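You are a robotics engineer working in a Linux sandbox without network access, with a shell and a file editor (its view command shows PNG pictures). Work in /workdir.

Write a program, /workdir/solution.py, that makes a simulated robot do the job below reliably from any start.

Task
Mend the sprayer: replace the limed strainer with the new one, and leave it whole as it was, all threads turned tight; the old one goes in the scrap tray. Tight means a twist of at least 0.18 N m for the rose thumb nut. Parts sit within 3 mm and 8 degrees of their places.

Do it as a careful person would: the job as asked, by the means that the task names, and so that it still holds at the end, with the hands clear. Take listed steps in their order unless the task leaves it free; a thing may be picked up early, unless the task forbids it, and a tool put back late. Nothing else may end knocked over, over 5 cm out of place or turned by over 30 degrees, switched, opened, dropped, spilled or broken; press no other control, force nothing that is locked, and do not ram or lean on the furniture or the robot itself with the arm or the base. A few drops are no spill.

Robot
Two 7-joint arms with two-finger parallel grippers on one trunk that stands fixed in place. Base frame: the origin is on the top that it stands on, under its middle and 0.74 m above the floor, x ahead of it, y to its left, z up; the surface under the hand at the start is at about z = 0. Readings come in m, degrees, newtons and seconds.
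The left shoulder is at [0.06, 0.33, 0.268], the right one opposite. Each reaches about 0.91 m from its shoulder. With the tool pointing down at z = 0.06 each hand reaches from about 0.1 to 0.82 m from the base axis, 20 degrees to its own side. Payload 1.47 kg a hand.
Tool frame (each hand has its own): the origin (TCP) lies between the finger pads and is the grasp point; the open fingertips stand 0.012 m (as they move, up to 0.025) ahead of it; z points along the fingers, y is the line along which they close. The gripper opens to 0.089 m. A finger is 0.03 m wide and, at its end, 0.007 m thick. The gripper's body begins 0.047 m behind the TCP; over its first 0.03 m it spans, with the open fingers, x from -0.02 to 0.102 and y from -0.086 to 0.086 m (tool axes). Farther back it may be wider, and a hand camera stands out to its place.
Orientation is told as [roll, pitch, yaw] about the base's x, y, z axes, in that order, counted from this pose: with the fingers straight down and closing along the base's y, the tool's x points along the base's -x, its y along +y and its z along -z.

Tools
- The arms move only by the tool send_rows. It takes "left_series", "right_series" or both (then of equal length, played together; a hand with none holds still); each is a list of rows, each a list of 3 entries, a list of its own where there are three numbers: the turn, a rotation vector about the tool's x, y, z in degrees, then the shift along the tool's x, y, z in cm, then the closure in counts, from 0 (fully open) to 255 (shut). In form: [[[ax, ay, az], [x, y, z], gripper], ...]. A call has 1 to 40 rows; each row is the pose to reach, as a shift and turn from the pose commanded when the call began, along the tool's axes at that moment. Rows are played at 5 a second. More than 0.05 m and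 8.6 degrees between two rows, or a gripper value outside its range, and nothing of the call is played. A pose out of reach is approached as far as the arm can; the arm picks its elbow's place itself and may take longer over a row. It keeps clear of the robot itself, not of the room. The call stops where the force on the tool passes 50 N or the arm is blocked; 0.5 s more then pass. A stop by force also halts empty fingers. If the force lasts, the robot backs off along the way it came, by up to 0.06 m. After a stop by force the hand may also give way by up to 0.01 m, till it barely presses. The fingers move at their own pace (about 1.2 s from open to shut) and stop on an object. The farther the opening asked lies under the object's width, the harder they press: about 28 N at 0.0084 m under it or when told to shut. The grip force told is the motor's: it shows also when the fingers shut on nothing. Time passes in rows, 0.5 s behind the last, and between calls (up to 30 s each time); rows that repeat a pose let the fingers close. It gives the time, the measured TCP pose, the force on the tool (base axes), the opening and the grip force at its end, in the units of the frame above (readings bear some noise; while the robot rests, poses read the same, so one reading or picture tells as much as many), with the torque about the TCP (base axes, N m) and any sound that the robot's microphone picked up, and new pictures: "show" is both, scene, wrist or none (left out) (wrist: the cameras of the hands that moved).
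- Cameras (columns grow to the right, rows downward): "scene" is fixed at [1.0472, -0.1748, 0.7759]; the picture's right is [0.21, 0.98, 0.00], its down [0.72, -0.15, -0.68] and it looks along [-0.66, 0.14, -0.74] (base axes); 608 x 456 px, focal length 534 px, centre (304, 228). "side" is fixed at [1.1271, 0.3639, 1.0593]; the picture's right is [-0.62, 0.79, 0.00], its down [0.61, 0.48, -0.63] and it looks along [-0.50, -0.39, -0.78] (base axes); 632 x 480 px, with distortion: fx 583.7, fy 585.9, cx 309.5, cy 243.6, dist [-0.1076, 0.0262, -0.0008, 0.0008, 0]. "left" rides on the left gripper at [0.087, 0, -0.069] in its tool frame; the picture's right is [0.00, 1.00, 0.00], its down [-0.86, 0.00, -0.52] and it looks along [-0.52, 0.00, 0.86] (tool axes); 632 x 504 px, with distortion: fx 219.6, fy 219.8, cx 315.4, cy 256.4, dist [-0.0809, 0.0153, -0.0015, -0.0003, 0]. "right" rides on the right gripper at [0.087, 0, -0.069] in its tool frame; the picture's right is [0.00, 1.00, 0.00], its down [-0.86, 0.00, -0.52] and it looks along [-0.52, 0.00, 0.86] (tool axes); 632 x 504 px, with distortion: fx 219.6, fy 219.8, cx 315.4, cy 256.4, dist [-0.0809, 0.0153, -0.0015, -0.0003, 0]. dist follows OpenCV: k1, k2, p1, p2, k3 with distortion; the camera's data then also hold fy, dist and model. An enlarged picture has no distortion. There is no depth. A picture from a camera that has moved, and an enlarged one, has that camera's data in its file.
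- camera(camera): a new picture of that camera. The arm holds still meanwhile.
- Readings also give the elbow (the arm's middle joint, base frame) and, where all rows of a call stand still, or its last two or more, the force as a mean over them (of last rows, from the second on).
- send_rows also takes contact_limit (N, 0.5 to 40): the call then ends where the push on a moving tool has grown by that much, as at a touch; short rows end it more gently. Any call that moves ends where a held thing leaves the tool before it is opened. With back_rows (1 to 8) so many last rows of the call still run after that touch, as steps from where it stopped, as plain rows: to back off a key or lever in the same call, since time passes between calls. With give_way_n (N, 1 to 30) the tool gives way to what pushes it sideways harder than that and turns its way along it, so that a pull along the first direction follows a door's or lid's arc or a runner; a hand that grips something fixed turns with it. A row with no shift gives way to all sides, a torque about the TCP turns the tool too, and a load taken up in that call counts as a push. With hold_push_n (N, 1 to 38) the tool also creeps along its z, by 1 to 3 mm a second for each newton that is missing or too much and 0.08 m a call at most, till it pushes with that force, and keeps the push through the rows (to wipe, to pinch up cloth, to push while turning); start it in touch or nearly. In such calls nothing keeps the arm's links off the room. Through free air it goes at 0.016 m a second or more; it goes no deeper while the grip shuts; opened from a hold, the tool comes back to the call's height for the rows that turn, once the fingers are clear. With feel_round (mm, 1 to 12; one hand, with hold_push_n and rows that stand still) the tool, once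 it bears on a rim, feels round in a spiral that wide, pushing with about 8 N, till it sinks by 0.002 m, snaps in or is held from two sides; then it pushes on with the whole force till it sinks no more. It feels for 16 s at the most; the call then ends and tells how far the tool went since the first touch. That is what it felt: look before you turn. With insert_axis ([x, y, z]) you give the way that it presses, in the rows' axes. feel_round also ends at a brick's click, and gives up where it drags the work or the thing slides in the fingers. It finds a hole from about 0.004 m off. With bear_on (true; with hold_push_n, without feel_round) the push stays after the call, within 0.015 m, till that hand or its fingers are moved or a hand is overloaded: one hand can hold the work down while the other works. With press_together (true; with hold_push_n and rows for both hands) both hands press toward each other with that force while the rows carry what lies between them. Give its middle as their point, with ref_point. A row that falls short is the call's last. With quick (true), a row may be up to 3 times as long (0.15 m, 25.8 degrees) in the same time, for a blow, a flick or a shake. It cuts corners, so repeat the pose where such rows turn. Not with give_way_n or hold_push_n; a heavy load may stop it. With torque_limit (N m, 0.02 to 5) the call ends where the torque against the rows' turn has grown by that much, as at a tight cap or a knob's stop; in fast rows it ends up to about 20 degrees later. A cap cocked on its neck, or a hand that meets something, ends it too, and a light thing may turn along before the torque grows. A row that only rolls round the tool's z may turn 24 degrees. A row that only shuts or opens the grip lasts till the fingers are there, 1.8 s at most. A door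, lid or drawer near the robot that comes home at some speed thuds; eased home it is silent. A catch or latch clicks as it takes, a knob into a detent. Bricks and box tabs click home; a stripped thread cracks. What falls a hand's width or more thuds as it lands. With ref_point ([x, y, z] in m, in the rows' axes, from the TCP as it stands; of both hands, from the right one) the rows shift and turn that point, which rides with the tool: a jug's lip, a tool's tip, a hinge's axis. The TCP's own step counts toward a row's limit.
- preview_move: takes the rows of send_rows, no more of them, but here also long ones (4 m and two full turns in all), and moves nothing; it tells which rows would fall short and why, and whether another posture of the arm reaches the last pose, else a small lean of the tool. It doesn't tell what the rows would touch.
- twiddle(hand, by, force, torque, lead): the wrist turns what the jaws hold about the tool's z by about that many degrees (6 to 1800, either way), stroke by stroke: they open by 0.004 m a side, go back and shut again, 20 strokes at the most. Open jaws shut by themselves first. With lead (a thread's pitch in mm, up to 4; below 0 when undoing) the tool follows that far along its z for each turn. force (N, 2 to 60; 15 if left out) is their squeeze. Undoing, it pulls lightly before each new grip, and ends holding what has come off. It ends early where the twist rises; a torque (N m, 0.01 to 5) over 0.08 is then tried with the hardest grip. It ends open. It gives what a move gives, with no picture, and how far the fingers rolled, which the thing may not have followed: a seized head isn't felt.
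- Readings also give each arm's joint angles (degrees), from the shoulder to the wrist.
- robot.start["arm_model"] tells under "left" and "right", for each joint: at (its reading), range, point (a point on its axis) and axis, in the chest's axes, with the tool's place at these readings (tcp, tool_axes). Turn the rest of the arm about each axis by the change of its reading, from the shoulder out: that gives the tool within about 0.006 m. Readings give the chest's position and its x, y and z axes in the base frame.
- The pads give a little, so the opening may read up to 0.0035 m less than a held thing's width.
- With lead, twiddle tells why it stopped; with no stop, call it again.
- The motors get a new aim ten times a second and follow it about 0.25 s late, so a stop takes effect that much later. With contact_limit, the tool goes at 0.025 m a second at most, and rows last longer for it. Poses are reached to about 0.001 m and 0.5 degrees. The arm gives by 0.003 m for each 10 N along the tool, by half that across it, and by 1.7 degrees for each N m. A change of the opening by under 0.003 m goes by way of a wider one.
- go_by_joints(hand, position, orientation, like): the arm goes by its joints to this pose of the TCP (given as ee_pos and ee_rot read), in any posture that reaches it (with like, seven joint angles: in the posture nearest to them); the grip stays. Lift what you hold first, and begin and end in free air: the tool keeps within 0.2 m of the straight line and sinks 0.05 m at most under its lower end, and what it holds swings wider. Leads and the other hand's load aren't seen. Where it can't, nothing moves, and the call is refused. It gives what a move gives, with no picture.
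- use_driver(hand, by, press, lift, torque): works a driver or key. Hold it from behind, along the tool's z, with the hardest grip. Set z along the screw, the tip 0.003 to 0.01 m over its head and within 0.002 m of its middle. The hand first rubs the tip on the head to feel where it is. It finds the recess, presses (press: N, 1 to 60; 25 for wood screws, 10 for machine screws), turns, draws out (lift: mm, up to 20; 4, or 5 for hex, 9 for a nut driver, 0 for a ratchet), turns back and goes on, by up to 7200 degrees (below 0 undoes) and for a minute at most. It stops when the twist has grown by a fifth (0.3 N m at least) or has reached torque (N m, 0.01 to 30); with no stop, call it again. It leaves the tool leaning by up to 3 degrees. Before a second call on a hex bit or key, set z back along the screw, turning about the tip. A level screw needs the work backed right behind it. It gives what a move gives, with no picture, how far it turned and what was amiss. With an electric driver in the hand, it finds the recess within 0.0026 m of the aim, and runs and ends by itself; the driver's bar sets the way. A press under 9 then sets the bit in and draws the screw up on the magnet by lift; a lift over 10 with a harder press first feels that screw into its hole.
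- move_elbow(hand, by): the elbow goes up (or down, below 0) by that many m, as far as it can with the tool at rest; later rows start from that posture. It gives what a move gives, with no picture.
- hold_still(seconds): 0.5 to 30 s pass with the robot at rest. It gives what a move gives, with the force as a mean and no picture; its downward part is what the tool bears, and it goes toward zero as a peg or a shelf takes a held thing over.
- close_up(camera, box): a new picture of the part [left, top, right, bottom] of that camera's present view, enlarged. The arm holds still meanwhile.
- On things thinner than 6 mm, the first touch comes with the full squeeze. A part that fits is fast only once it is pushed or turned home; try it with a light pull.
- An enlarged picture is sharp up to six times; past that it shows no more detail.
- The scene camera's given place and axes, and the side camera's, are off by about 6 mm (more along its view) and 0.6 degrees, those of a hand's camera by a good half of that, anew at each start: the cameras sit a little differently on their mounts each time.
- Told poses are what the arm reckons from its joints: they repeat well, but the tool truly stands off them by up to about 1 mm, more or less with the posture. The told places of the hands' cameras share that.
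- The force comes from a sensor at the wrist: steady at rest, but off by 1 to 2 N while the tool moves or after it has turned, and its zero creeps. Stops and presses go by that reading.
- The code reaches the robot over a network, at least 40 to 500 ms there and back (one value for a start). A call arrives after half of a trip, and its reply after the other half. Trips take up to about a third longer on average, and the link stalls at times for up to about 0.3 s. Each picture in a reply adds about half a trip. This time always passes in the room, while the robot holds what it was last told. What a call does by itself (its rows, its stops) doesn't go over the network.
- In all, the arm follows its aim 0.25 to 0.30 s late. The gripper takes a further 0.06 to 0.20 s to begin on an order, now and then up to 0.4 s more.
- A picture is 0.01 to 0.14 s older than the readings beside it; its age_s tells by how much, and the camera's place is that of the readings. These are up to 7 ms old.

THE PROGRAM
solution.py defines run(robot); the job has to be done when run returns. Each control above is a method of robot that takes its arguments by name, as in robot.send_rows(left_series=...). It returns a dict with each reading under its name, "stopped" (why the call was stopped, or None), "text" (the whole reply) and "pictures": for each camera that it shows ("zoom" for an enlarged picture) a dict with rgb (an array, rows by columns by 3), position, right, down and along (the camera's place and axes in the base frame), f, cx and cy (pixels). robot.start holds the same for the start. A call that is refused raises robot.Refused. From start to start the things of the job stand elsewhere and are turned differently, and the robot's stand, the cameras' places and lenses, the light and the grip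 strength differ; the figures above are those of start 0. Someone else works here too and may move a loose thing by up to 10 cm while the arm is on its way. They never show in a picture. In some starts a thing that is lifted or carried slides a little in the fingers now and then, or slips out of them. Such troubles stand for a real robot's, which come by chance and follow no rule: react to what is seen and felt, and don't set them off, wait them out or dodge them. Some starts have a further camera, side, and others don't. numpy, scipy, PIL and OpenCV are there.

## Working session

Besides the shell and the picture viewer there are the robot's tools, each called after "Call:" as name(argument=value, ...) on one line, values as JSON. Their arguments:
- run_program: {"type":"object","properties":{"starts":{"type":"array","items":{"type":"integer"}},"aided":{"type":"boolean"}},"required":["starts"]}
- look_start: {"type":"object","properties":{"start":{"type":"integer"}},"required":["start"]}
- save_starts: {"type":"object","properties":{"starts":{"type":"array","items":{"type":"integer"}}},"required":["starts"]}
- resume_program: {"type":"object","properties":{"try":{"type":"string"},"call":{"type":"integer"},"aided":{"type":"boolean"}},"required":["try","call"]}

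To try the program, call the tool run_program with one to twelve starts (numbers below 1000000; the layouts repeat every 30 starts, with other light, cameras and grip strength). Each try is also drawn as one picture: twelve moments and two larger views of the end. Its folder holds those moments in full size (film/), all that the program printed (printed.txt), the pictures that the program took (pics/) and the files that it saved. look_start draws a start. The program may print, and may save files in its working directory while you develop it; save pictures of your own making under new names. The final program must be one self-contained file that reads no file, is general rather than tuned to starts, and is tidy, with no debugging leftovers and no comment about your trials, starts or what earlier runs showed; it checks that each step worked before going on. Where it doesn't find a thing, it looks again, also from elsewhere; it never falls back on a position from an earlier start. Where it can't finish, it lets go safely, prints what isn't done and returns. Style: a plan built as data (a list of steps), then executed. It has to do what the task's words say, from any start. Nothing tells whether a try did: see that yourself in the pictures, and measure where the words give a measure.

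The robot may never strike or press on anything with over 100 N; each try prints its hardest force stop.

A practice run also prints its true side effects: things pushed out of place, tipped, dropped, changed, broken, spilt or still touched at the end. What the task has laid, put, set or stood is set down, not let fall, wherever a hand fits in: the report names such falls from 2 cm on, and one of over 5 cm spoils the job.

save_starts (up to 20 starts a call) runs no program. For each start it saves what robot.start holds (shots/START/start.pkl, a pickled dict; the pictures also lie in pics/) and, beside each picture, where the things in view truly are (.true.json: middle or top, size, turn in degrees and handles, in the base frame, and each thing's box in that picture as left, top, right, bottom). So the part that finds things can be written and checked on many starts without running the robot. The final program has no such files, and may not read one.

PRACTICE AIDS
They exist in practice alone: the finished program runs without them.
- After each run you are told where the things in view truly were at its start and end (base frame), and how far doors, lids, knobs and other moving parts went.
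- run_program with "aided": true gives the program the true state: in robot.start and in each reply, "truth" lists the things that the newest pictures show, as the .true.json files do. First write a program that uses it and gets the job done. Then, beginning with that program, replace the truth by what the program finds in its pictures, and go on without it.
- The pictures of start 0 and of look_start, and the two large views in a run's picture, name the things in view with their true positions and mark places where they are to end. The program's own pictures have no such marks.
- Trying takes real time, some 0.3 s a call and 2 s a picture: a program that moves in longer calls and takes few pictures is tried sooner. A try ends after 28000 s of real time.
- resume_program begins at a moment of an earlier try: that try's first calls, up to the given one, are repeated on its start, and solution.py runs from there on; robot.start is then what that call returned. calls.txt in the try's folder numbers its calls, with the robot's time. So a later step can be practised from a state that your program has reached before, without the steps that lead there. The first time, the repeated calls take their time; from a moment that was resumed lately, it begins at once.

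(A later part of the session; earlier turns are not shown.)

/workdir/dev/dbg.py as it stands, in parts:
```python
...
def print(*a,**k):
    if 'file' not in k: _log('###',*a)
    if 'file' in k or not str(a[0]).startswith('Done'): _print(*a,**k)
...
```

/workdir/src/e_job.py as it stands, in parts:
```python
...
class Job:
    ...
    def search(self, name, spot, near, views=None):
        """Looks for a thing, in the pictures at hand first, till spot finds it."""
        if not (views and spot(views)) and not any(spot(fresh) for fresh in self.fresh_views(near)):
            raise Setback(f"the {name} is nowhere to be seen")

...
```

```bash
cd /workdir && Q=1 W=250 ./lg 019_start36 33 75; echo ....; Q=1 W=250 ./lg 019_start36 205 296
```

```text
[34 46.7] r 17 [.1008 -.15 .1648] [-.2 .1 -102.5] F [2.5 -.3 1.9] Mz .06 w .0428 .0 q [79 -64 -2 172 -2 72 1]
[35 47.9] r hold [.1008 -.1501 .1648] [-.2 .1 -102.7] F [2.4 -.4 1.9] Mz .05 w .0428 .1 q [79 -64 -2 172 -2 72 1]
[36 47.9] fit_part right thumb nut -> Fit([ .1005 -.1498 .1186] [0. 0. 1.] e=.45 c=.95) .1s
[36 47.9] nut_height -> .1082 .1s
[37 50.1] r 7 contact=4 [.1006 -.1501 .1369] [-.2 .1 -102.7] F [.1 .0 .0] Mz .0 w .0428 .2 q [79 -63 -2 176 -2 67 1]
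[38 52.7] r 7 [.1007 -.1505 .1367] [-.1 -.1 122.3] F [.7 -.1 .2] Mz .02 w .036 .0 q [51 -69 29 175 28 73 111]
[39 55.7] r 10 [.1006 -.1505 .1367] [-.1 -.1 167.2] F [.6 .8 .8] Mz .02 w .0256 27.5 q [60 -65 19 176 19 69 75]
[39 55.7] TRUTH {rose thumb nut: ([.1 -.15 .116] 0 45.0)}
[40 58.5] r 11 [.1003 -.1503 .1373] [.0 -.1 32.3] F [-3.3 -1.3 -2.2] Mz -.09 w .0256 28.0 q [107 -70 -32 174 -32 75 -108]
[40 58.5] TRUTH {rose thumb nut: ([.1 -.15 .117] 0 -90.0)}
[41 59.8] r 5 contact=5 [.1003 -.1503 .1373] [.0 -.1 32.3] F [.4 -1.1 .0] Mz -.02 w .0256 27.6 q [107 -70 -32 174 -32 75 -108] STOP3
[41 59.8] TRUTH {rose thumb nut: ([.1 -.15 .117] 0 -91.0)}
[42 60.6] r 1 [.1003 -.1503 .1373] [.0 -.1 32.3] F [.3 .0 .2] Mz .01 w .0256 27.7 q [107 -70 -32 174 -32 75 -108]
[43 64.2] r 13 [.1006 -.1497 .138] [-.3 .2 122.1] F [4.0 -.4 3.2] Mz .08 w .0356 .0 q [51 -69 29 175 28 73 112]
[44 67.8] r 13 [.1008 -.1498 .1385] [.0 -.2 32.3] F [-.5 .5 .6] Mz .0 w .0256 25.2 q [107 -70 -32 174 -32 75 -108]
[44 67.8] TRUTH {rose thumb nut: ([.1 -.15 .117] 0 179.0)}
[45 69.2] r 5 contact=5 [.1008 -.1498 .1385] [.0 -.2 32.1] F [.0 -.2 .1] Mz -.02 w .0256 25.4 q [107 -70 -32 174 -31 75 -108] STOP4
[46 70.0] r 1 [.1008 -.1498 .1385] [-.1 -.2 32.1] F [.4 -.6 -.1] Mz -.03 w .0256 25.1 q [107 -70 -32 174 -31 75 -108]
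[47 73.8] r 13 [.1008 -.1502 .1377] [.1 .1 122.2] F [3.9 -.3 3.1] Mz .07 w .0356 .1 q [50 -69 30 175 29 74 111]
[48 77.6] r 13 [.1003 -.1501 .1386] [.1 -.1 32.2] F [-.2 -.2 .1] Mz -.01 w .0256 25.4 q [107 -71 -32 174 -31 75 -108]
[48 77.6] TRUTH {rose thumb nut: ([.1 -.15 .118] 0 88.0)}
[49 78.8] r 5 contact=5 [.1003 -.1501 .1386] [.1 -.1 32.2] F [.0 .0 .1] Mz .02 w .0256 25.3 q [107 -71 -32 174 -31 75 -108] STOP3
[50 79.6] r 1 [.1003 -.1501 .1386] [.1 -.1 32.2] F [.0 .1 -.1] Mz .02 w .0256 24.8 q [107 -71 -32 174 -31 75 -108]
[51 83.0] r 13 [.1007 -.1501 .1384] [.1 .2 121.9] F [3.9 -.3 3.2] Mz .08 w .0356 .0 q [50 -69 30 174 29 74 111]
[52 86.9] r 13 [.1006 -.15 .1392] [.1 -.1 32.4] F [-.3 .2 .3] Mz .01 w .0256 24.9 q [107 -71 -32 174 -31 76 -108]
[52 86.9] TRUTH {rose thumb nut: ([.1 -.15 .119] 0 -2.0)}
[53 88.1] r 5 contact=5 [.1006 -.15 .1392] [.1 -.1 32.2] F [.2 .1 .0] Mz .03 w .0256 25.1 q [107 -71 -32 174 -31 76 -108] STOP3
[54 88.9] r 1 [.1006 -.15 .1392] [.1 -.1 32.2] F [.1 .0 .1] Mz .03 w .0256 25.4 q [107 -71 -32 174 -31 76 -108]
[55 92.5] r 13 [.1006 -.1502 .1396] [.2 .1 122.0] F [3.9 -.3 2.8] Mz .07 w .0356 .1 q [50 -69 30 174 29 74 111]
[56 96.3] r 13 [.1007 -.1501 .1406] [.0 .0 32.6] F [-.6 .5 .3] Mz -.01 w .0256 24.9 q [108 -71 -32 174 -31 76 -108]
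[56 96.3] TRUTH {rose thumb nut: ([.1 -.15 .12] 0 -91.0)}
[57 97.9] r 5 contact=5 [.1007 -.1501 .1406] [.0 .0 32.4] F [-.1 .4 .0] Mz .02 w .0256 25.2 q [107 -71 -32 174 -31 76 -108] STOP4
[57 97.9] TRUTH {rose thumb nut: ([.1 -.15 .12] 0 -92.0)}
[58 98.7] r 1 [.1007 -.1501 .1406] [.0 .0 32.4] F [.0 .4 .1] Mz .02 w .0256 25.2 q [107 -71 -32 174 -31 76 -108]
[59 102.1] r 13 [.1008 -.1502 .1411] [-.1 -.2 121.9] F [3.7 -.9 3.0] Mz .07 w .0356 .0 q [50 -70 30 174 29 74 111]
[60 105.7] r 13 [.1005 -.1502 .1413] [.0 -.1 32.2] F [-.5 .4 .3] Mz -.01 w .0256 24.9 q [108 -71 -32 174 -31 76 -108]
[60 105.7] TRUTH {rose thumb nut: ([.1 -.15 .12] 0 178.0)}
[61 107.0] r 5 contact=5 [.1005 -.1502 .1413] [.0 -.2 32.0] F [-.2 .4 .0] Mz .03 w .0256 24.9 q [107 -71 -32 174 -31 76 -108] STOP3
[62 107.9] r 1 [.1005 -.1502 .1413] [.0 -.2 32.0] F [.2 .2 .1] Mz .03 w .0256 25.1 q [107 -71 -32 174 -31 76 -108]
[63 111.3] r 13 [.1002 -.1499 .1407] [-.3 .2 122.1] F [3.7 -.4 3.2] Mz .08 w .0356 .1 q [50 -70 30 174 29 74 111]
[64 115.2] r 13 [.1007 -.1499 .1425] [.0 .0 32.4] F [-.8 .5 .4] Mz -.03 w .0252 25.1 q [108 -71 -32 174 -31 76 -108]
[64 115.2] TRUTH {rose thumb nut: ([.1 -.15 .121] 0 88.0)}
[65 116.5] r 5 contact=5 [.1006 -.1499 .1425] [.0 -.1 32.3] F [-.1 .3 -.1] Mz .02 w .0252 25.3 q [108 -71 -32 174 -31 76 -108] STOP4
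[66 117.3] r 1 [.1006 -.1499 .1425] [.0 -.1 32.3] F [.1 .3 .0] Mz .02 w .0252 24.8 q [108 -71 -32 174 -31 76 -108]
[67 120.9] r 13 [.1005 -.1504 .1414] [-.1 -.2 122.1] F [3.8 -.5 3.0] Mz .1 w .0356 .1 q [50 -70 29 174 29 75 110]
[68 124.7] r 13 [.1007 -.1499 .1424] [-.1 -.1 32.3] F [-.9 1.2 .4] Mz -.01 w .0252 24.5 q [108 -71 -32 174 -31 76 -108]
[68 124.7] TRUTH {rose thumb nut: ([.1 -.15 .122] 0 -2.0)}
[69 126.0] r 5 contact=5 [.1007 -.1499 .1424] [-.1 -.1 32.2] F [-.3 .4 -.1] Mz .03 w .0252 24.7 q [107 -70 -32 174 -31 76 -108] STOP3
[69 126.0] TRUTH {rose thumb nut: ([.1 -.15 .122] 0 -3.0)}
[70 126.8] r 1 [.1007 -.1499 .1424] [-.1 -.1 32.2] F [.0 .4 .0] Mz .03 w .0252 24.8 q [107 -70 -32 174 -31 76 -108]
[71 130.4] r 13 [.1006 -.1503 .1425] [-.3 .1 121.8] F [3.6 -.5 3.0] Mz .09 w .0356 .1 q [50 -70 30 174 29 75 111]
[72 134.2] r 13 [.1006 -.1504 .1428] [.1 .0 32.3] F [-.5 .2 -.1] Mz .0 w .0252 24.9 q [107 -71 -32 174 -31 76 -108]
[72 134.2] TRUTH {rose thumb nut: ([.1 -.15 .122] 0 -93.0)}
[73 135.8] r 5 contact=5 [.1007 -.1503 .1485] [.2 .0 32.3] F [-.2 .0 -.6] Mz .0 w .0252 25.2 q [108 -71 -31 173 -30 77 -108]
[73 135.8] TRUTH {rose thumb nut: ([.1 -.15 .128] 0 -93.0)}
[74 137.4] r 5 contact=10 [.1014 -.1501 .1708] [.2 .0 32.3] F [.1 -.1 -.3] Mz .0 w .0252 25.3 q [109 -72 -28 170 -27 81 -108]
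[74 137.4] TRUTH {rose thumb nut: ([.101 -.15 .15] 0 -93.0)}
[75 138.6] r hold [.1013 -.1502 .1705] [.2 .0 32.3] F [.3 -.1 -.4] Mz -.01 w .0252 25.5 q [109 -72 -28 170 -27 81 -108]
....
[205 311.5] r 10 contact=4 [.1016 -.1502 .1477] [.0 -.2 -12.8] F [-.3 .0 -.6] Mz -.01 w .0248 25.1 q [70 -64 7 175 7 69 -96] STOP8
[205 311.5] TRUTH {rose thumb nut: ([.101 -.15 .127] 0 -116.0)}
[206 312.6] r hold [.1016 -.1502 .1477] [.0 -.2 -12.8] F [-.5 -.3 -.7] Mz -.01 w .0248 25.0 q [70 -64 7 174 7 69 -96]
[207 312.6] fit_upright right thumb nut -> Fit([ .1058 -.151 .1249] [0. 0. 1.] e=.28 c=.48) .1s
[208 318.0] r 2 hold_pu=8 feel_ro=3 [.101 -.1503 .1422] [.2 .1 -12.5] F [-.2 -.4 .6] Mz .0 w .0248 25.0 q [71 -64 7 176 7 68 -96] the right tool went since the first touch: [.0 -.0002 -.0003] stopped in row 2 (right hand): it sank and bears again or 
[208 318.0] TRUTH {rose thumb nut: ([.1 -.15 .122] 0 -116.0)}
[209 319.2] r 2 contact=4 [.101 -.1503 .1422] [.2 .1 -12.5] F [.2 .2 .3] Mz .02 w .0248 25.0 q [71 -64 7 176 7 68 -96] STOP2
[210 320.3] r hold [.101 -.1503 .1422] [.2 .1 -12.5] F [.1 .3 .2] Mz .02 w .0248 24.8 q [71 -64 7 176 7 68 -96]
[211 320.3] fit_upright right thumb nut -> Fit([ .0996 -.1501 .1249] [0. 0. 1.] e=.33 c=.44) .1s
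[211 320.3] slide_on -> True .2s
[212 321.8] r 1 [.101 -.1503 .1421] [.2 .0 -12.5] F [-.1 -.1 .0] Mz .01 w .0421 .1 q [71 -64 7 176 7 68 -96]
[213 322.8] r 2 [.101 -.1504 .1683] [.3 .1 -12.5] F [-.1 .1 .1] Mz .0 w .0421 .0 q [70 -65 6 172 6 73 -96]
[214 324.0] r hold [.1008 -.1505 .168] [.2 .1 -12.5] F [.0 .0 -.1] Mz .0 w .0421 .1 q [70 -65 6 172 6 73 -96]
[215 324.0] fit_upright right thumb nut -> Fit([ .1 -.1502 .1249] [0. 0. 1.] e=.48 c=.41) .1s
[215 324.0] is_on_stud thumb nut -> True [ .1004 -.15 0. ] .1s
[215 324.0] ### Done: put the thumb nut back.
[217 327.3] r 12 [.1006 -.1503 .1649] [.4 .0 -102.6] F [2.2 -.4 1.7] Mz .04 w .0421 .1 q [49 -70 27 171 25 79 -24]
[218 328.4] r move hand=right by=.3 [.1006 -.1502 .164] [.1 .1 -102.6] F [2.1 -.2 1.5] Mz .04 w .0421 .1 q [65 -66 12 172 11 73 -10] right hand out of reach approached as far as the arm can: row 1
[219 329.6] r hold [.1006 -.1502 .1642] [.2 .1 -102.6] F [2.3 -.2 1.6] Mz .04 w .0421 .0 q [65 -66 12 172 11 73 -11]
[220 329.6] fit_part right thumb nut -> Fit([ .1005 -.15 .1242] [0. 0. 1.] e=.46 c=.92) .1s
[220 329.6] nut_height -> .1138 .1s
[221 331.6] r 6 contact=4 [.1009 -.1501 .1416] [.2 .0 -102.5] F [.0 -.1 .3] Mz .02 w .0421 .0 q [66 -64 13 175 12 69 -10]
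[222 333.8] r 7 [.1001 -.1493 .142] [.1 -.3 32.5] F [-3.5 .6 -2.6] Mz -.06 w .036 .0 q [95 -66 -19 175 -18 70 -120]
[223 337.0] r 13 torque_=.1 [.1005 -.1504 .1414] [.1 -.1 -90.0] F [3.5 -.5 2.8] Mz .03 w .0256 13.6 q [68 -64 11 175 10 68 -21] TORQ7
[223 337.0] TRUTH {rose thumb nut: ([.1 -.15 .122] 0 121.0)}
[224 338.2] r 1 [.1005 -.1504 .1413] [.1 -.1 -90.0] F [3.3 -.5 2.6] Mz .06 w .0428 .1 q [68 -64 11 175 10 68 -21]
[225 339.2] r 2 [.1 -.1502 .1652] [.2 -.1 -90.0] F [3.2 -.1 2.2] Mz .06 w .0428 .0 q [67 -65 10 172 9 73 -21]
[226 340.4] r hold [.1001 -.1503 .1651] [.1 -.2 -90.0] F [3.0 -.3 2.3] Mz .04 w .0428 .1 q [67 -65 10 172 9 73 -21]
[227 340.4] fit_part right thumb nut -> Fit([ .1004 -.15 .1238] [0. 0. 1.] e=.47 c=.91) .1s
[227 340.4] nut_height -> .1134 .1s
[229 341.7] r 2 [.1005 -.1499 .1651] [.2 -.1 -102.5] F [3.6 -.4 2.8] Mz .06 w .0428 .1 q [64 -65 13 172 12 74 -11]
[230 342.9] r hold [.1004 -.15 .165] [.2 -.1 -102.4] F [3.4 -.5 2.9] Mz .06 w .0428 .1 q [64 -65 13 172 12 74 -11]
[231 342.9] fit_part right thumb nut -> Fit([ .1002 -.1499 .1241] [0. 0. 1.] e=.47 c=.87) .1s
[231 342.9] nut_height -> .1137 .1s
[232 344.9] r 6 contact=4 [.1004 -.1496 .1422] [.2 -.2 -102.4] F [-.2 .2 .2] Mz .0 w .0428 .0 q [65 -64 14 175 13 69 -11]
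[233 347.1] r 7 [.0999 -.1497 .1425] [-.2 -.1 122.2] F [.5 -.2 .3] Mz .02 w .0356 .0 q [37 -78 41 172 40 84 99]
[234 351.0] r 13 [.1009 -.1498 .1427] [-.2 .0 32.3] F [-3.3 .8 -3.0] Mz -.07 w .0256 23.9 q [93 -65 -18 175 -17 70 -121]
[234 351.0] TRUTH {rose thumb nut: ([.1 -.15 .122] 0 31.0)}
[235 352.2] r 1 [.1008 -.1498 .1427] [-.2 .0 32.2] F [-3.4 .6 -2.8] Mz -.06 w .0425 .1 q [93 -65 -18 175 -17 70 -121]
[236 353.2] r 2 [.1005 -.1499 .1652] [-.2 .0 32.2] F [-3.5 .4 -3.2] Mz -.08 w .0425 .1 q [94 -66 -16 172 -15 74 -120]
[237 354.4] r hold [.1006 -.1499 .1649] [-.2 .0 32.2] F [-3.5 .5 -3.0] Mz -.08 w .0425 .0 q [94 -66 -16 172 -15 74 -120]
[238 354.4] fit_part right thumb nut -> Fit([ .1005 -.1502 .1237] [0. 0. 1.] e=.51 c=.90) .1s
[238 354.4] nut_height -> .1133 .1s
[238 354.4] ### Setback while trying to run the thumb nut down its thread: the thumb nut does not run down its thread.
[240 358.7] r 17 [.1003 -.1497 .1651] [.2 .0 -102.7] F [-.1 .1 -.1] Mz .0 w .0425 .1 q [62 -66 15 172 14 74 -13]
[241 359.7] r move hand=right by=.3 [.1002 -.1498 .1649] [.0 .0 -102.6] F [-.2 .1 .0] Mz .01 w .0425 .0 q [67 -65 10 172 9 73 -9] right hand out of reach approached as far as the arm can: row 1
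[242 360.9] r hold [.1002 -.1497 .165] [.1 .0 -102.6] F [-.1 .1 -.1] Mz .01 w .0425 .2 q [67 -65 10 172 9 73 -9]
[243 360.9] fit_part right thumb nut -> Fit([ .1001 -.1499 .1244] [0. 0. 1.] e=.45 c=.85) .1s
[243 360.9] nut_height -> .114 .1s
[244 362.9] r 6 contact=4 [.1005 -.1493 .1425] [.1 .0 -102.6] F [.0 .1 .2] Mz .01 w .0425 .0 q [68 -64 11 175 10 68 -8]
[245 365.1] r 7 [.1007 -.15 .1423] [.0 .1 32.6] F [-3.4 .5 -3.0] Mz -.07 w .0356 .1 q [96 -66 -21 175 -20 71 -118]
[246 368.1] r 13 torque_=.1 [.1005 -.1506 .1418] [-.1 -.2 -91.0] F [3.7 -.9 3.0] Mz .03 w .0256 12.7 q [70 -63 8 175 8 68 -18] TORQ8
[246 368.1] TRUTH {rose thumb nut: ([.1 -.15 .122] 0 -92.0)}
[247 369.3] r 1 [.1005 -.1506 .1418] [-.1 -.2 -90.9] F [3.2 -.3 2.8] Mz .06 w .0428 .1 q [70 -63 8 175 8 68 -19]
[248 370.3] r 2 [.1005 -.1498 .1655] [-.1 -.2 -91.0] F [3.2 -.5 2.7] Mz .08 w .0428 .1 q [69 -64 8 172 7 73 -19]
[249 371.5] r hold [.1005 -.1502 .165] [-.1 -.2 -91.0] F [3.2 -.6 2.7] Mz .07 w .0428 .1 q [69 -64 8 172 7 73 -19]
[250 371.5] fit_part right thumb nut -> Fit([ .1003 -.15 .124 ] [0. 0. 1.] e=.47 c=.85) .1s
[250 371.5] nut_height -> .1136 .1s
[252 372.8] r 2 [.1005 -.15 .1651] [.1 -.1 -102.4] F [3.3 -.3 2.8] Mz .09 w .0428 .0 q [66 -65 11 172 10 73 -10]
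[253 374.0] r hold [.1005 -.15 .165] [.1 -.1 -102.3] F [3.4 -.4 2.7] Mz .08 w .0428 .0 q [66 -65 11 172 10 73 -10]
[254 374.0] fit_part right thumb nut -> Fit([ .1003 -.15 .1237] [0. 0. 1.] e=.48 c=.94) .1s
[254 374.0] nut_height -> .1133 .1s
[255 376.0] r 6 contact=4 [.1001 -.1502 .1417] [.1 -.1 -102.3] F [.0 -.2 .3] Mz -.01 w .0428 .1 q [67 -64 12 175 11 69 -10]
[256 378.2] r 7 [.0999 -.1498 .1417] [-.3 .2 122.4] F [.3 -.2 .2] Mz -.02 w .036 .1 q [38 -77 40 173 39 82 101]
[257 382.1] r 13 [.1009 -.1501 .142] [.1 .1 32.6] F [-3.5 .2 -2.8] Mz -.09 w .0252 26.9 q [96 -66 -20 175 -20 71 -119]
[257 382.1] TRUTH {rose thumb nut: ([.1 -.15 .122] 0 178.0)}
[258 383.3] r 1 [.1009 -.15 .1419] [.1 .1 32.5] F [-3.3 .3 -2.8] Mz -.08 w .0425 .1 q [96 -66 -20 175 -19 71 -119]
[259 384.3] r 2 [.1007 -.1502 .1652] [.1 .0 32.5] F [-3.3 .1 -2.9] Mz -.08 w .0425 .0 q [96 -67 -18 172 -18 75 -119]
[260 385.5] r hold [.1007 -.1503 .1649] [.1 .1 32.5] F [-3.4 .2 -2.9] Mz -.08 w .0425 .0 q [96 -67 -18 172 -18 75 -119]
[261 385.5] fit_part right thumb nut -> Fit([ .1005 -.1501 .124 ] [0. 0. 1.] e=.51 c=.96) .1s
[261 385.5] nut_height -> .1136 .1s
[261 385.5] ### Setback while trying to run the thumb nut down its thread: the thumb nut does not run down its thread.
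[263 389.8] r 17 [.1007 -.1499 .165] [.2 .2 -102.8] F [.0 -.2 .0] Mz -.02 w .0425 .1 q [64 -66 13 172 12 74 -11]
[264 390.9] r hold [.1007 -.15 .1648] [.2 .2 -102.6] F [.2 -.2 .1] Mz -.02 w .0425 .0 q [64 -66 13 172 12 74 -11]
[265 390.9] fit_part right thumb nut -> Fit([ .1004 -.15 .1241] [0. 0. 1.] e=.47 c=.94) .1s
[265 390.9] nut_height -> .1137 .1s
[266 393.0] r 6 contact=4 [.1005 -.1506 .1419] [.2 .1 -102.6] F [.1 .0 .2] Mz .01 w .0425 .0 q [65 -65 14 175 13 69 -11]
[267 395.2] r 7 [.1007 -.1501 .1423] [-.1 .0 32.8] F [-3.6 .5 -2.6] Mz -.08 w .0356 .1 q [94 -65 -18 175 -18 70 -120]
[268 398.3] r 13 torque_=.1 [.1006 -.1502 .1421] [.0 -.1 -103.0] F [3.8 -.3 3.5] Mz .04 w .0252 13.9 q [64 -64 14 175 14 69 -11] TORQ9
[268 398.3] TRUTH {rose thumb nut: ([.1 -.15 .122] 0 42.0)}
[269 399.5] r 1 [.1006 -.1503 .1421] [.1 -.1 -102.9] F [3.4 -.4 3.0] Mz .07 w .0428 .1 q [65 -64 14 175 14 69 -11]
[270 400.5] r 2 [.1006 -.1502 .1649] [.0 .0 -102.9] F [3.4 -.2 2.9] Mz .06 w .0428 .1 q [64 -66 13 172 12 74 -11]
[271 401.7] r hold [.1005 -.1502 .1646] [.1 -.1 -102.9] F [3.5 -.3 2.8] Mz .07 w .0428 .0 q [64 -66 13 172 12 74 -11]
[272 401.7] fit_part right thumb nut -> Fit([ .1004 -.15 .1235] [0. 0. 1.] e=.47 c=.93) .1s
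[272 401.7] nut_height -> .1131 .1s
[274 402.8] r 1 [.1005 -.1502 .1646] [.0 -.1 -102.4] F [3.5 -.3 2.9] Mz .07 w .0428 .0 q [64 -66 13 172 12 74 -12]
[275 404.0] r hold [.1005 -.1502 .1646] [.1 -.1 -102.4] F [3.3 -.4 2.8] Mz .08 w .0428 .0 q [64 -66 13 172 12 74 -12]
[276 404.0] fit_part right thumb nut -> Fit([ .1004 -.15 .1235] [0. 0. 1.] e=.47 c=.92) .1s
[276 404.0] nut_height -> .1131 .1s
[277 406.0] r 6 contact=4 [.1001 -.1498 .1414] [.1 -.1 -102.4] F [.0 .1 .3] Mz -.01 w .0428 .1 q [65 -64 14 175 14 69 -12]
[278 408.3] r 7 [.1006 -.1498 .1418] [-.1 .0 32.7] F [-3.5 .4 -2.8] Mz -.06 w .0356 .0 q [93 -65 -17 175 -16 70 -122]
[279 412.7] r 13 torque_=.1 [.1012 -.1498 .1412] [.1 .0 -158.2] F [4.5 -.8 4.1] Mz .05 w .0248 12.9 q [52 -68 27 174 26 73 33] TORQ11
[279 412.7] TRUTH {rose thumb nut: ([.1 -.15 .121] 0 -144.0)}
[280 413.9] r 1 [.1012 -.1498 .1411] [.1 .0 -158.1] F [4.1 -.4 3.3] Mz .07 w .0425 .1 q [52 -68 27 174 26 73 33]
[281 414.9] r 2 [.1004 -.1505 .1651] [.0 .0 -158.1] F [4.2 -.4 3.1] Mz .08 w .0425 .1 q [51 -70 25 171 24 78 33]
[282 416.1] r hold [.1003 -.1503 .1651] [.1 .0 -158.1] F [4.2 -.5 3.3] Mz .08 w .0425 .0 q [51 -69 25 171 24 78 33]
[283 416.1] fit_part right thumb nut -> Fit([ .1004 -.1499 .1234] [0. 0. 1.] e=.52 c=.96) .1s
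[283 416.1] nut_height -> .113 .1s
[285 418.4] r 7 [.1002 -.15 .1648] [-.3 -.1 -102.3] F [3.6 -.4 3.0] Mz .06 w .0425 .1 q [64 -65 12 172 12 74 -12]
[286 419.7] r hold [.1003 -.15 .165] [-.3 -.1 -102.5] F [3.6 -.5 2.9] Mz .06 w .0425 .0 q [64 -65 12 172 12 74 -11]
[287 419.7] fit_part right thumb nut -> Fit([ .1004 -.15 .1234] [0. 0. 1.] e=.46 c=.88) .1s
[287 419.7] nut_height -> .113 .1s
[288 421.7] r 6 contact=4 [.1004 -.1503 .1415] [-.3 -.2 -102.4] F [-.1 .1 .1] Mz .0 w .0425 .1 q [65 -64 13 175 13 69 -11]
[289 423.9] r 7 [.1004 -.1502 .1411] [.1 .2 122.2] F [.4 -.2 .3] Mz .01 w .0353 .0 q [36 -77 41 172 40 83 99]
[290 427.8] r 13 [.1003 -.1501 .142] [.2 -.1 32.5] F [-4.0 -.6 -3.0] Mz -.1 w .0256 25.7 q [94 -66 -18 175 -17 70 -121]
[290 427.8] TRUTH {rose thumb nut: ([.1 -.15 .122] 0 126.0)}
[291 429.0] r 1 [.1004 -.1498 .1423] [.2 -.1 32.4] F [-3.5 .6 -3.0] Mz -.07 w .0425 .0 q [94 -66 -18 175 -17 70 -121]
[292 430.0] r 2 [.1002 -.1502 .1651] [.2 -.1 32.5] F [-3.4 .5 -3.0] Mz -.07 w .0425 .0 q [94 -67 -16 172 -16 75 -120]
[293 431.1] r hold [.1002 -.1502 .1649] [.1 -.1 32.4] F [-3.4 .5 -3.0] Mz -.07 w .0425 .1 q [94 -67 -16 172 -16 75 -120]
[294 431.1] fit_part right thumb nut -> Fit([ .1002 -.1497 .1242] [0. 0. 1.] e=.50 c=.87) .1s
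[294 431.1] nut_height -> .1138 .1s
[294 431.1] ### Setback while trying to run the thumb nut down its thread: the thumb nut does not run down its thread.
[296 435.4] r 17 [.1003 -.1497 .1651] [.1 -.2 -102.6] F [.1 -.1 .1] Mz .03 w .0425 .1 q [62 -66 15 171 14 74 -13]
```

```bash
cd /workdir && python3 - <<'E'
import re,glob
for d in sorted(glob.glob('runs/01[2349]_*')):
    try: L=open(d+'/log.txt').read().split('\n')
    except: continue
    mz=[];F=[]
    for l in L:
        m=re.search(r'F \[([^]]*)\] Mz (\S+) w (\S+) (\S+)',l)
        if m and float(m[4])<1 and 'STOP' not in l:
            mz.append(float(m[2])); F.append(max(abs(float(v)) for v in m[1].split(',')))
    print(d,min(mz),max(mz),max(F),'TORQ:',[ (re.search(r'TORQ\d+',l)[0],re.search(r'Mz (\S+)',l)[1]) for l in L if 'TORQ' in l][:6])
E
grep -n 'Done: put the thumb nut back' runs/019_start41/log.txt; W=160 ./lg 019_start41 236 280 | grep -v TRUTH | tail -32
```

```text
runs/012_start14 -0.04 0.03 1.0 TORQ: [('TORQ4', '-0.05')]
runs/012_start19 -0.02 0.02 1.6 TORQ: [('TORQ13', '-0.09')]
runs/012_start6 -0.01 0.02 3.1 TORQ: []
runs/012_start7 -0.05 0.07 2.4 TORQ: [('TORQ3', '-0.09')]
runs/012_start8 -0.07 0.06 1.2 TORQ: [('TORQ3', '-0.13')]
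runs/012_start9 -0.03 0.03 1.4 TORQ: [('TORQ4', '-0.11')]
runs/013_start10 -0.02 0.03 0.9 TORQ: [('TORQ3', '-0.08')]
runs/013_start11 -0.02 0.02 1.6 TORQ: [('TORQ3', '-0.08')]
runs/013_start12 -0.02 0.03 1.2 TORQ: [('TORQ13', '-0.07')]
runs/013_start18 -0.02 0.03 0.6 TORQ: [('TORQ3', '-0.09')]
runs/013_start5 -0.02 0.05 5.6 TORQ: [('TORQ4', '-0.13')]
runs/013_start6 -0.02 0.02 3.0 TORQ: []
runs/014_start30 -0.02 0.02 1.7 TORQ: [('TORQ13', '-0.09')]
runs/014_start31 -0.05 0.03 2.9 TORQ: [('TORQ3', '-0.06')]
runs/014_start32 -0.02 0.03 1.1 TORQ: [('TORQ13', '-0.09')]
runs/014_start33 -0.01 0.03 0.8 TORQ: []
runs/014_start34 -0.01 0.01 0.9 TORQ: [('TORQ13', '-0.1')]
runs/014_start35 -0.02 0.03 2.5 TORQ: [('TORQ3', '-0.08')]
runs/014_start36 0.0 0.04 1.7 TORQ: []
runs/014_start6 -0.02 0.03 3.0 TORQ: [('TORQ3', '-0.06')]
runs/019_start36 -0.08 0.1 4.2 TORQ: [('TORQ7', '0.03'), ('TORQ8', '0.03'), ('TORQ9', '0.04'), ('TORQ11', '0.05'), ('TORQ7', '0.03'), ('TORQ9', '0.05')]
runs/019_start37 -0.03 0.02 1.3 TORQ: [('TORQ3', '-0.08')]
runs/019_start38 -0.03 0.03 3.0 TORQ: [('TORQ13', '-0.06')]
runs/019_start39 -0.04 0.02 0.9 TORQ: [('TORQ3', '0.02')]
runs/019_start41 -0.15 0.12 1.0 TORQ: [('TORQ13', '0.03'), ('TORQ5', '-0.06')]
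282:[209 322.5] ### Done: put the thumb nut back.
[249 414.8] nut_height -> .1079 .1s
[250 417.1] l 7 contact=4 [.6006 .0513 .1358] [-.2 -.2 152.5] F [.0 .0 -.1] Mz .0 w .0424 .1
[251 419.3] l 7 [.6009 .0508 .1363] [.0 .1 -72.1] F [-.3 -.5 .3] Mz .06 w .0351 .0
[252 420.6] l hold [.6015 .0514 .1369] [.0 -.1 -72.4] F [.3 .0 .2] Mz .06 w .0351 .0
[253 422.2] l 2 [.6008 .051 .1367] [-.1 .0 -78.4] F [-.7 -.2 .0] Mz .08 w .0252 28.3
[254 423.1] l 1 [.6008 .051 .1367] [-.1 .0 -84.1] F [-.3 .5 .2] Mz .15 w .0252 27.3
[255 423.9] l 1 [.6008 .051 .1367] [-.1 .0 -87.1] F [.1 .2 .3] Mz .13 w .0252 28.3
[256 424.8] l 1 [.6009 .051 .1367] [-.1 .0 -90.1] F [-.4 -.3 -.1] Mz .16 w .0252 27.8
[257 425.6] l 1 [.6009 .051 .1367] [-.1 .0 -92.9] F [.3 -.2 .2] Mz .22 w .0252 28.2
[258 426.5] l 1 [.6009 .051 .1367] [-.1 .0 -96.0] F [.6 .2 -.1] Mz .25 w .0252 27.9
[259 427.3] l 1 [.601 .051 .1367] [-.1 .1 -99.1] F [.1 .3 .2] Mz .27 w .0252 28.1
[260 428.2] l 1 [.601 .051 .1366] [-.1 .1 -101.7] F [-.5 -.6 .0] Mz .28 w .0252 28.1
[261 429.1] l 1 [.601 .0511 .1365] [-.1 .1 -104.9] F [.0 .3 -.2] Mz .25 w .0255 27.7
[262 429.9] l 1 [.6012 .0512 .1363] [-.1 .1 -108.0] F [.0 .5 .0] Mz .24 w .0255 27.7
[263 430.8] l 1 [.6012 .0512 .1361] [-.1 .1 -111.1] F [.4 .1 -.3] Mz .18 w .0255 28.2
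[264 431.6] l 1 [.6012 .0512 .1358] [.0 .2 -114.0] F [-.3 .5 .1] Mz .18 w .0252 28.1
[265 433.2] l 1 [.6013 .0512 .1356] [.0 .2 -117.3] F [1.6 -.2 -.1] Mz .1 w .0252 27.4
[266 434.1] l 1 [.6016 .0515 .1356] [-.2 .0 -123.0] F [3.9 -.2 -.2] Mz .16 w .0247 27.6
[267 435.0] l 1 [.6014 .0512 .1356] [.0 .1 -125.9] F [2.9 -.2 -.5] Mz .3 w .0247 28.0
[268 436.6] l 1 [.6014 .0511 .1356] [.0 .1 -129.1] F [2.2 -1.0 -2.8] Mz .18 w .0247 27.7
[269 437.5] l 1 [.6014 .0511 .1356] [.0 .1 -131.7] F [-.3 -.3 -1.6] Mz .38 w .0247 27.7
[270 438.3] l 1 [.6015 .0511 .1356] [.0 .1 -134.7] F [.9 -1.0 -3.4] Mz .43 w .0247 27.8
[271 441.2] l 1 [.6012 .0512 .1329] [.0 .1 -135.3] F [.1 .1 -.2] Mz .02 w .0429 .0
[272 442.3] l 2 [.6007 .0514 .1651] [.1 .2 -135.3] F [.1 .1 -.4] Mz .01 w .0429 .1
[273 443.5] l hold [.6006 .0514 .1646] [.1 .2 -135.3] F [.1 .2 -.2] Mz .01 w .0429 .1
[274 443.5] fit_part left thumb nut -> Fit([.6009 .051 .1187] [0. 0. 1.] e=.46 c=.93) .1s
[274 443.5] nut_height -> .1083 .1s
[274 443.5] ### The thumb nut is down on the rose turned to .34 N m.
[274 443.5] ### Done: turn the thumb nut tight.
[276 446.1] l 6 [.549 .0782 .3306] [-.2 -.1 -135.2] F [.0 .3 .0] Mz .01 w .0429 .2
[276 446.1] ### Done: take the hand clear.
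[276 446.1] ### cpu 17
```

```bash
cd /workdir && W=170 Q=1 ./lg 019_start41 210 272 | grep -v 'fit_part\|hold'
```

```text
[211 327.1] l 18 [.6008 .0513 .1647] [-.2 .1 152.7] F [.2 -.2 -.4] Mz -.05 w .0429 .0 q [17 30 13 87 -8 64 5]
[213 328.4] nut_height -> .1134 .1s
[214 330.5] l 6 contact=4 [.6011 .0507 .1418] [-.2 .1 152.9] F [.4 .2 .6] Mz .0 w .0429 .0 q [17 32 13 88 -8 60 5]
[215 333.6] l 7 [.6009 .0514 .1409] [.1 .0 -72.4] F [.2 .0 .4] Mz .04 w .0359 .0 q [36 32 -11 89 6 60 131]
[216 337.3] l 13 torque_=.1 [.6001 .0504 .1398] [-.1 .0 17.4] F [-2.8 .1 .4] Mz .05 w .0247 11.4 q [0 36 36 88 -23 63 -122]
[216 337.3] TRUTH {rose thumb nut: ([.6 .05 .121] 0 92.0)}
[217 340.9] l 13 [.6014 .0509 .1402] [.1 -.1 -72.2] F [.1 .2 -.2] Mz .0 w .0351 .2 q [37 32 -12 89 7 60 131]
[218 344.7] l 13 torque_=.1 [.6007 .0504 .1387] [.0 -.2 32.1] F [-.9 -.1 .2] Mz .03 w .0244 11.1 q [1 36 34 88 -22 62 -107] TORQ13
[218 344.7] TRUTH {rose thumb nut: ([.6 .05 .121] 0 -163.0)}
[219 346.0] l 1 [.6007 .0504 .1386] [.0 -.2 32.2] F [.1 .2 .2] Mz .04 w .0421 .0 q [1 36 34 88 -22 62 -107]
[220 347.0] l 2 [.6006 .0509 .1657] [.0 -.2 32.2] F [-.1 .2 .1] Mz .04 w .0421 .0 q [1 34 35 86 -21 66 -108]
[222 348.2] nut_height -> .1125 .1s
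[224 352.6] l 16 [.601 .0509 .1652] [.0 .1 152.8] F [.1 .0 -.3] Mz -.05 w .0421 .1 q [17 30 14 87 -8 64 5]
[226 353.9] nut_height -> .1126 .1s
[227 356.8] l 6 contact=4 [.6009 .0509 .1419] [.0 .1 152.7] F [-.1 .4 -.1] Mz .01 w .0421 .1 q [17 32 13 88 -8 60 5]
[228 359.3] l 7 [.6005 .0498 .1419] [.0 -.2 -71.8] F [-.1 -.5 .3] Mz .05 w .0356 .0 q [36 32 -10 89 6 60 132]
[229 363.3] l 13 torque_=.1 [.6008 .0506 .1408] [.0 -.2 17.7] F [-.3 1.2 2.7] Mz .06 w .0255 13.3 q [-1 37 38 88 -24 63 -120]
[229 363.3] TRUTH {rose thumb nut: ([.6 .05 .12] 0 -73.0)}
[230 367.0] l 13 [.6007 .0508 .1406] [-.1 .0 -72.1] F [.2 .3 -.3] Mz .0 w .0359 .1 q [36 32 -10 89 6 60 131]
[231 370.8] l 13 torque_=.1 [.6008 .0505 .1392] [.1 -.1 17.7] F [-.9 .4 .6] Mz .08 w .0255 13.4 q [0 37 36 88 -23 63 -121]
[231 370.8] TRUTH {rose thumb nut: ([.6 .05 .119] 0 17.0)}
[232 374.5] l 13 [.6008 .0508 .1396] [-.1 -.1 -72.0] F [-.2 .2 .1] Mz .0 w .0356 .0 q [35 32 -10 89 6 60 132]
[233 378.6] l 13 torque_=.1 [.6006 .0504 .1385] [.0 -.2 17.7] F [-.8 .0 .5] Mz .08 w .0255 14.1 q [0 37 36 88 -24 63 -121]
[233 378.6] TRUTH {rose thumb nut: ([.6 .05 .118] 0 107.0)}
[234 382.3] l 13 [.6003 .0499 .1387] [.3 -.1 -72.0] F [.0 .3 .2] Mz .0 w .0356 .0 q [36 32 -12 89 7 60 131]
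[235 385.9] l 13 torque_=.1 [.6007 .0505 .1379] [.0 -.3 17.7] F [-.8 .6 .3] Mz .03 w .0255 13.1 q [-1 37 37 88 -24 63 -120]
[235 385.9] TRUTH {rose thumb nut: ([.6 .05 .118] 0 -164.0)}
[236 389.4] l 13 [.6007 .0503 .1382] [.1 -.2 -72.1] F [-.3 -.1 -.3] Mz -.01 w .0356 .0 q [36 32 -11 89 7 60 131]
[236 389.4] TRUTH {rose thumb nut: ([.6 .05 .118] 0 -163.0)}
[237 393.4] l 13 torque_=.1 [.601 .0507 .1364] [.0 -.3 17.8] F [.5 -.1 .4] Mz .06 w .0255 13.4 q [-1 37 37 88 -25 63 -120]
[237 393.4] TRUTH {rose thumb nut: ([.6 .05 .117] 0 -73.0)}
[238 397.1] l 13 [.6008 .0509 .1368] [.1 -.1 -72.2] F [.4 -.2 .8] Mz .0 w .0356 .0 q [36 32 -11 89 7 60 131]
[239 400.7] l 13 torque_=.1 [.6007 .0504 .1357] [.1 -.2 17.7] F [-1.2 .4 -.4] Mz .04 w .0255 13.3 q [0 37 36 88 -24 62 -121]
[239 400.7] TRUTH {rose thumb nut: ([.6 .05 .116] 0 17.0)}
[240 404.2] l 13 [.6008 .0509 .136] [.2 .0 -72.1] F [.2 .1 -.4] Mz -.01 w .0356 .0 q [35 32 -10 89 6 59 132]
[241 406.5] l 13 torque_=.1 [.6007 .0503 .1356] [.1 .1 -118.1] F [.6 -.2 -.1] Mz -.06 w .0252 13.0 q [29 32 -2 89 1 59 88] TORQ5
[241 406.5] TRUTH {rose thumb nut: ([.6 .05 .116] 0 12.0)}
[242 407.8] l 1 [.6007 .0502 .1356] [.1 .1 -118.6] F [.2 -.1 -.2] Mz -.03 w .0424 .1 q [29 32 -2 89 1 59 88]
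[242 407.8] TRUTH {rose thumb nut: ([.6 .05 .116] 0 11.0)}
[243 408.8] l 2 [.6008 .051 .1656] [.2 .1 -118.6] F [.2 -.4 .1] Mz -.04 w .0424 .0 q [29 30 -2 87 1 63 88]
[245 410.1] nut_height -> .1082 .1s
[245 410.1] ### Done: run the thumb nut down its thread.
[247 413.5] l 12 [.6008 .0507 .1643] [-.2 -.1 152.3] F [.0 -.5 .1] Mz -.05 w .0424 .0 q [18 31 12 86 -7 64 4]
[249 414.8] nut_height -> .1079 .1s
[250 417.1] l 7 contact=4 [.6006 .0513 .1358] [-.2 -.2 152.5] F [.0 .0 -.1] Mz .0 w .0424 .1 q [18 32 12 89 -8 60 4]
[251 419.3] l 7 [.6009 .0508 .1363] [.0 .1 -72.1] F [-.3 -.5 .3] Mz .06 w .0351 .0 q [36 32 -12 89 7 60 131]
[253 422.2] l 2 [.6008 .051 .1367] [-.1 .0 -78.4] F [-.7 -.2 .0] Mz .08 w .0252 28.3 q [36 32 -10 89 6 60 125]
[253 422.2] TRUTH {rose thumb nut: ([.6 .05 .116] 0 5.0)}
[254 423.1] l 1 [.6008 .051 .1367] [-.1 .0 -84.1] F [-.3 .5 .2] Mz .15 w .0252 27.3 q [35 32 -10 89 6 60 120]
[254 423.1] TRUTH {rose thumb nut: ([.6 .05 .116] 0 .0)}
[255 423.9] l 1 [.6008 .051 .1367] [-.1 .0 -87.1] F [.1 .2 .3] Mz .13 w .0252 28.3 q [34 32 -9 89 6 60 117]
[255 423.9] TRUTH {rose thumb nut: ([.6 .05 .116] 0 -3.0)}
[256 424.8] l 1 [.6009 .051 .1367] [-.1 .0 -90.1] F [-.4 -.3 -.1] Mz .16 w .0252 27.8 q [34 32 -8 89 5 60 114]
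[256 424.8] TRUTH {rose thumb nut: ([.6 .05 .116] 0 -6.0)}
[257 425.6] l 1 [.6009 .051 .1367] [-.1 .0 -92.9] F [.3 -.2 .2] Mz .22 w .0252 28.2 q [34 32 -8 89 5 60 111]
[257 425.6] TRUTH {rose thumb nut: ([.6 .05 .116] 0 -9.0)}
[258 426.5] l 1 [.6009 .051 .1367] [-.1 .0 -96.0] F [.6 .2 -.1] Mz .25 w .0252 27.9 q [33 32 -8 89 5 60 108]
[258 426.5] TRUTH {rose thumb nut: ([.6 .05 .116] 0 -12.0)}
[259 427.3] l 1 [.601 .051 .1367] [-.1 .1 -99.1] F [.1 .3 .2] Mz .27 w .0252 28.1 q [33 32 -7 89 4 60 106]
[259 427.3] TRUTH {rose thumb nut: ([.6 .05 .116] 0 -15.0)}
[260 428.2] l 1 [.601 .051 .1366] [-.1 .1 -101.7] F [-.5 -.6 .0] Mz .28 w .0252 28.1 q [32 32 -6 89 4 60 103]
[260 428.2] TRUTH {rose thumb nut: ([.6 .05 .116] 0 -18.0)}
[261 429.1] l 1 [.601 .0511 .1365] [-.1 .1 -104.9] F [.0 .3 -.2] Mz .25 w .0255 27.7 q [32 32 -6 89 4 60 100]
[262 429.9] l 1 [.6012 .0512 .1363] [-.1 .1 -108.0] F [.0 .5 .0] Mz .24 w .0255 27.7 q [32 32 -6 89 3 60 97]
[263 430.8] l 1 [.6012 .0512 .1361] [-.1 .1 -111.1] F [.4 .1 -.3] Mz .18 w .0255 28.2 q [31 32 -5 89 3 60 94]
[264 431.6] l 1 [.6012 .0512 .1358] [.0 .2 -114.0] F [-.3 .5 .1] Mz .18 w .0252 28.1 q [31 32 -4 89 2 60 92]
[265 433.2] l 1 [.6013 .0512 .1356] [.0 .2 -117.3] F [1.6 -.2 -.1] Mz .1 w .0252 27.4 q [30 32 -4 89 2 60 89]
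[265 433.2] TRUTH {rose thumb nut: ([.6 .05 .116] 0 -19.0)}
[266 434.1] l 1 [.6016 .0515 .1356] [-.2 .0 -123.0] F [3.9 -.2 -.2] Mz .16 w .0247 27.6 q [30 32 -3 89 2 60 83]
[267 435.0] l 1 [.6014 .0512 .1356] [.0 .1 -125.9] F [2.9 -.2 -.5] Mz .3 w .0247 28.0 q [29 32 -2 89 1 60 81]
[267 435.0] TRUTH {rose thumb nut: ([.6 .05 .116] 0 -20.0)}
[268 436.6] l 1 [.6014 .0511 .1356] [.0 .1 -129.1] F [2.2 -1.0 -2.8] Mz .18 w .0247 27.7 q [29 32 -2 89 1 59 78]
[268 436.6] TRUTH {rose thumb nut: ([.6 .05 .116] 0 -22.0)}
[269 437.5] l 1 [.6014 .0511 .1356] [.0 .1 -131.7] F [-.3 -.3 -1.6] Mz .38 w .0247 27.7 q [28 32 -1 89 1 59 75]
[269 437.5] TRUTH {rose thumb nut: ([.6 .05 .116] 0 -24.0)}
[270 438.3] l 1 [.6015 .0511 .1356] [.0 .1 -134.7] F [.9 -1.0 -3.4] Mz .43 w .0247 27.8 q [28 32 -1 89 0 59 72]
[270 438.3] TRUTH {rose thumb nut: ([.6 .05 .116] 0 -25.0)}
[271 441.2] l 1 [.6012 .0512 .1329] [.0 .1 -135.3] F [.1 .1 -.2] Mz .02 w .0429 .0 q [28 32 -1 89 0 59 72]
[272 442.3] l 2 [.6007 .0514 .1651] [.1 .2 -135.3] F [.1 .1 -.4] Mz .01 w .0429 .1 q [28 30 -1 87 0 63 72]
```

```bash
cd /workdir && cat > dev/t_twist.py <<'E'
import re,glob,sys
for d in sorted(sum((glob.glob('runs/'+a) for a in sys.argv[1:]),[])):
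    try: T=open(d+'/log.txt').read()
    except: continue
    if 'Done: run the thumb' not in T: continue
    L=T[T.index('Done: run the thumb'):].split('\n')
    out=[];g=0;y=None
    for l in L:
        m=re.search(r'  [lr] (\w+) .*F \[([^]]*)\] Mz (\S+) w (\S+) (\S+)',l)
        if m and (float(m[5])>3): out.append(m[3].replace('0.','.')); g=max(g,float(m[5]))
        elif m and m[1]=='hold': out.append('('+m[3].replace('0.','.')+')')
        t=re.search(r"rose thumb nut': \(\[[^]]*\], \S+, (\S+)\)",l)
        if t:
            if y is None: y=float(t[1])
            out[-1]+='/%d'%((y-float(t[1])+180)%360-180)
    print(d[5:],g,' '.join(out))
E
python3 dev/t_twist.py '01[0-9]_*'
```

```text
010_start13 28.1 (-.01) (.01) .16/0 .16/2 .21/5 .23/7 .23/9 .32/11 (.02)
010_start15 28.0 (.0) (.01) .17/0 .17/2 .22/4 .25/7 .26/9 .29/11 (.0)
010_start17 28.8 (-.01) (.0) .15/0 .07 .2/2 .2/4 .21/6 .26/8 .33/10 (.01)
010_start2 28.2 (-.01) (.01) .09/0 .17/3 .16 .09 .11 .16/5 .22/7 .25/9 .3/11 (.0)
010_start7 28.3 (.01) (-.01) .14/0 .14/3 .16/6 .19/8 .22/10 .24/12 .31/14 (-.01)
012_start14 28.7 (-.01) (.03) .16/0 .13/3 .2/6 .22 .19 .1 .08 .24 .24/8 .33/10 .31/12 (.0)
012_start19 28.1 (.0) (-.01) .13/0 .1/3 .13/6 .1/8 .2/12 .27/14 .3/16 (.0)
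012_start7 28.2 (.02) (-.03) .1 .09 .13/0 .2/2 .21/4 .23/6 .32/8 (-.02)
012_start8 28.7 (-.06) (.06) .18/0 .21/2 .23/5 .29/7 .28/8 .35/11 .39/13 (.04)
012_start9 28.3 (-.03) (.01) .24/0 .19/3 .28/4 .23 .19 .15/5 .14 .12 .17 .23 .33/6 (.01)
013_start10 28.4 (.01) (.0) .14/0 .07/3 .21/5 .16/8 .21/10 .3/12 .33/14 (-.01)
013_start11 28.5 (.0) (.0) .1/0 .17/2 .14/4 .21/7 .19/9 .27/11 .28/13 (-.01)
013_start12 28.5 (.01) (-.02) .11/0 .14/2 .15/5 .09/8 .22/11 .23/14 .31/16 (-.01)
013_start18 28.2 (-.01) (.0) .18/0 .2/2 .18/3 .17 .11 .14 .24/4 .23/6 .28/7 .36/9/10 (.01)
013_start5 28.4 (.0) (-.01) .16/0 .2/2 .19 .13/3 .11 .05 .2 .24/4 .29/6 (-.01)
014_start30 28.9 (-.01) (.01) .11/0 .17/2 .13/3 .04 .18/7 .24/9 .27/11 .24/13 .3/15 (.0)
014_start31 28.4 (.0) (-.01) .13/0 .13/2 .14/5 .18/7 .26/9 .27/11 (.01)
014_start32 28.6 (-.01) (.02) .13/0 .15/3 .1 .13 .18/5 .17/7 .19/9 .25/12 .25/14 .34/16 (.01)
014_start34 28.0 (.0) (.0) .14/0 .13/3 .21/5 .28/9 .2/11 .36/14 (.01)
014_start35 28.2 (.01) (.0) .1/0 .13/2 .17/5 .2/7 .24/9 .31/12 (.0)
014_start6 28.3 (.01) (-.01) .04/0 .03/6 .18/12 .19/14 .17 .17 .09 .1 .19/15 .25/17 .28/19 (.0)
019_start37 28.6 (.0) (.0) .14/0 .14/2 .13/5 .19/7 .22/9 .25/11 .31/13 (.0)
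019_start38 28.4 (-.02) (.02) .14/0 .21/3 .02/6 .32/11 .36/14 (.01)
019_start39 28.4 (-.01) (.01) .07/0 .08/3 .09/4 .13/6 .12/9 .16/11 .19/14 .19/16 .21/18 .24/20 .29/22 .31/24 (.0)
019_start41 28.3 (-.05) (.06) .08/0 .15/5 .13/8 .16/11 .22/14 .25/17 .27/20 .28/23 .25 .24 .18 .18 .1/24 .16 .3/25 .18/27 .38/29 .43/30 (.01)
```

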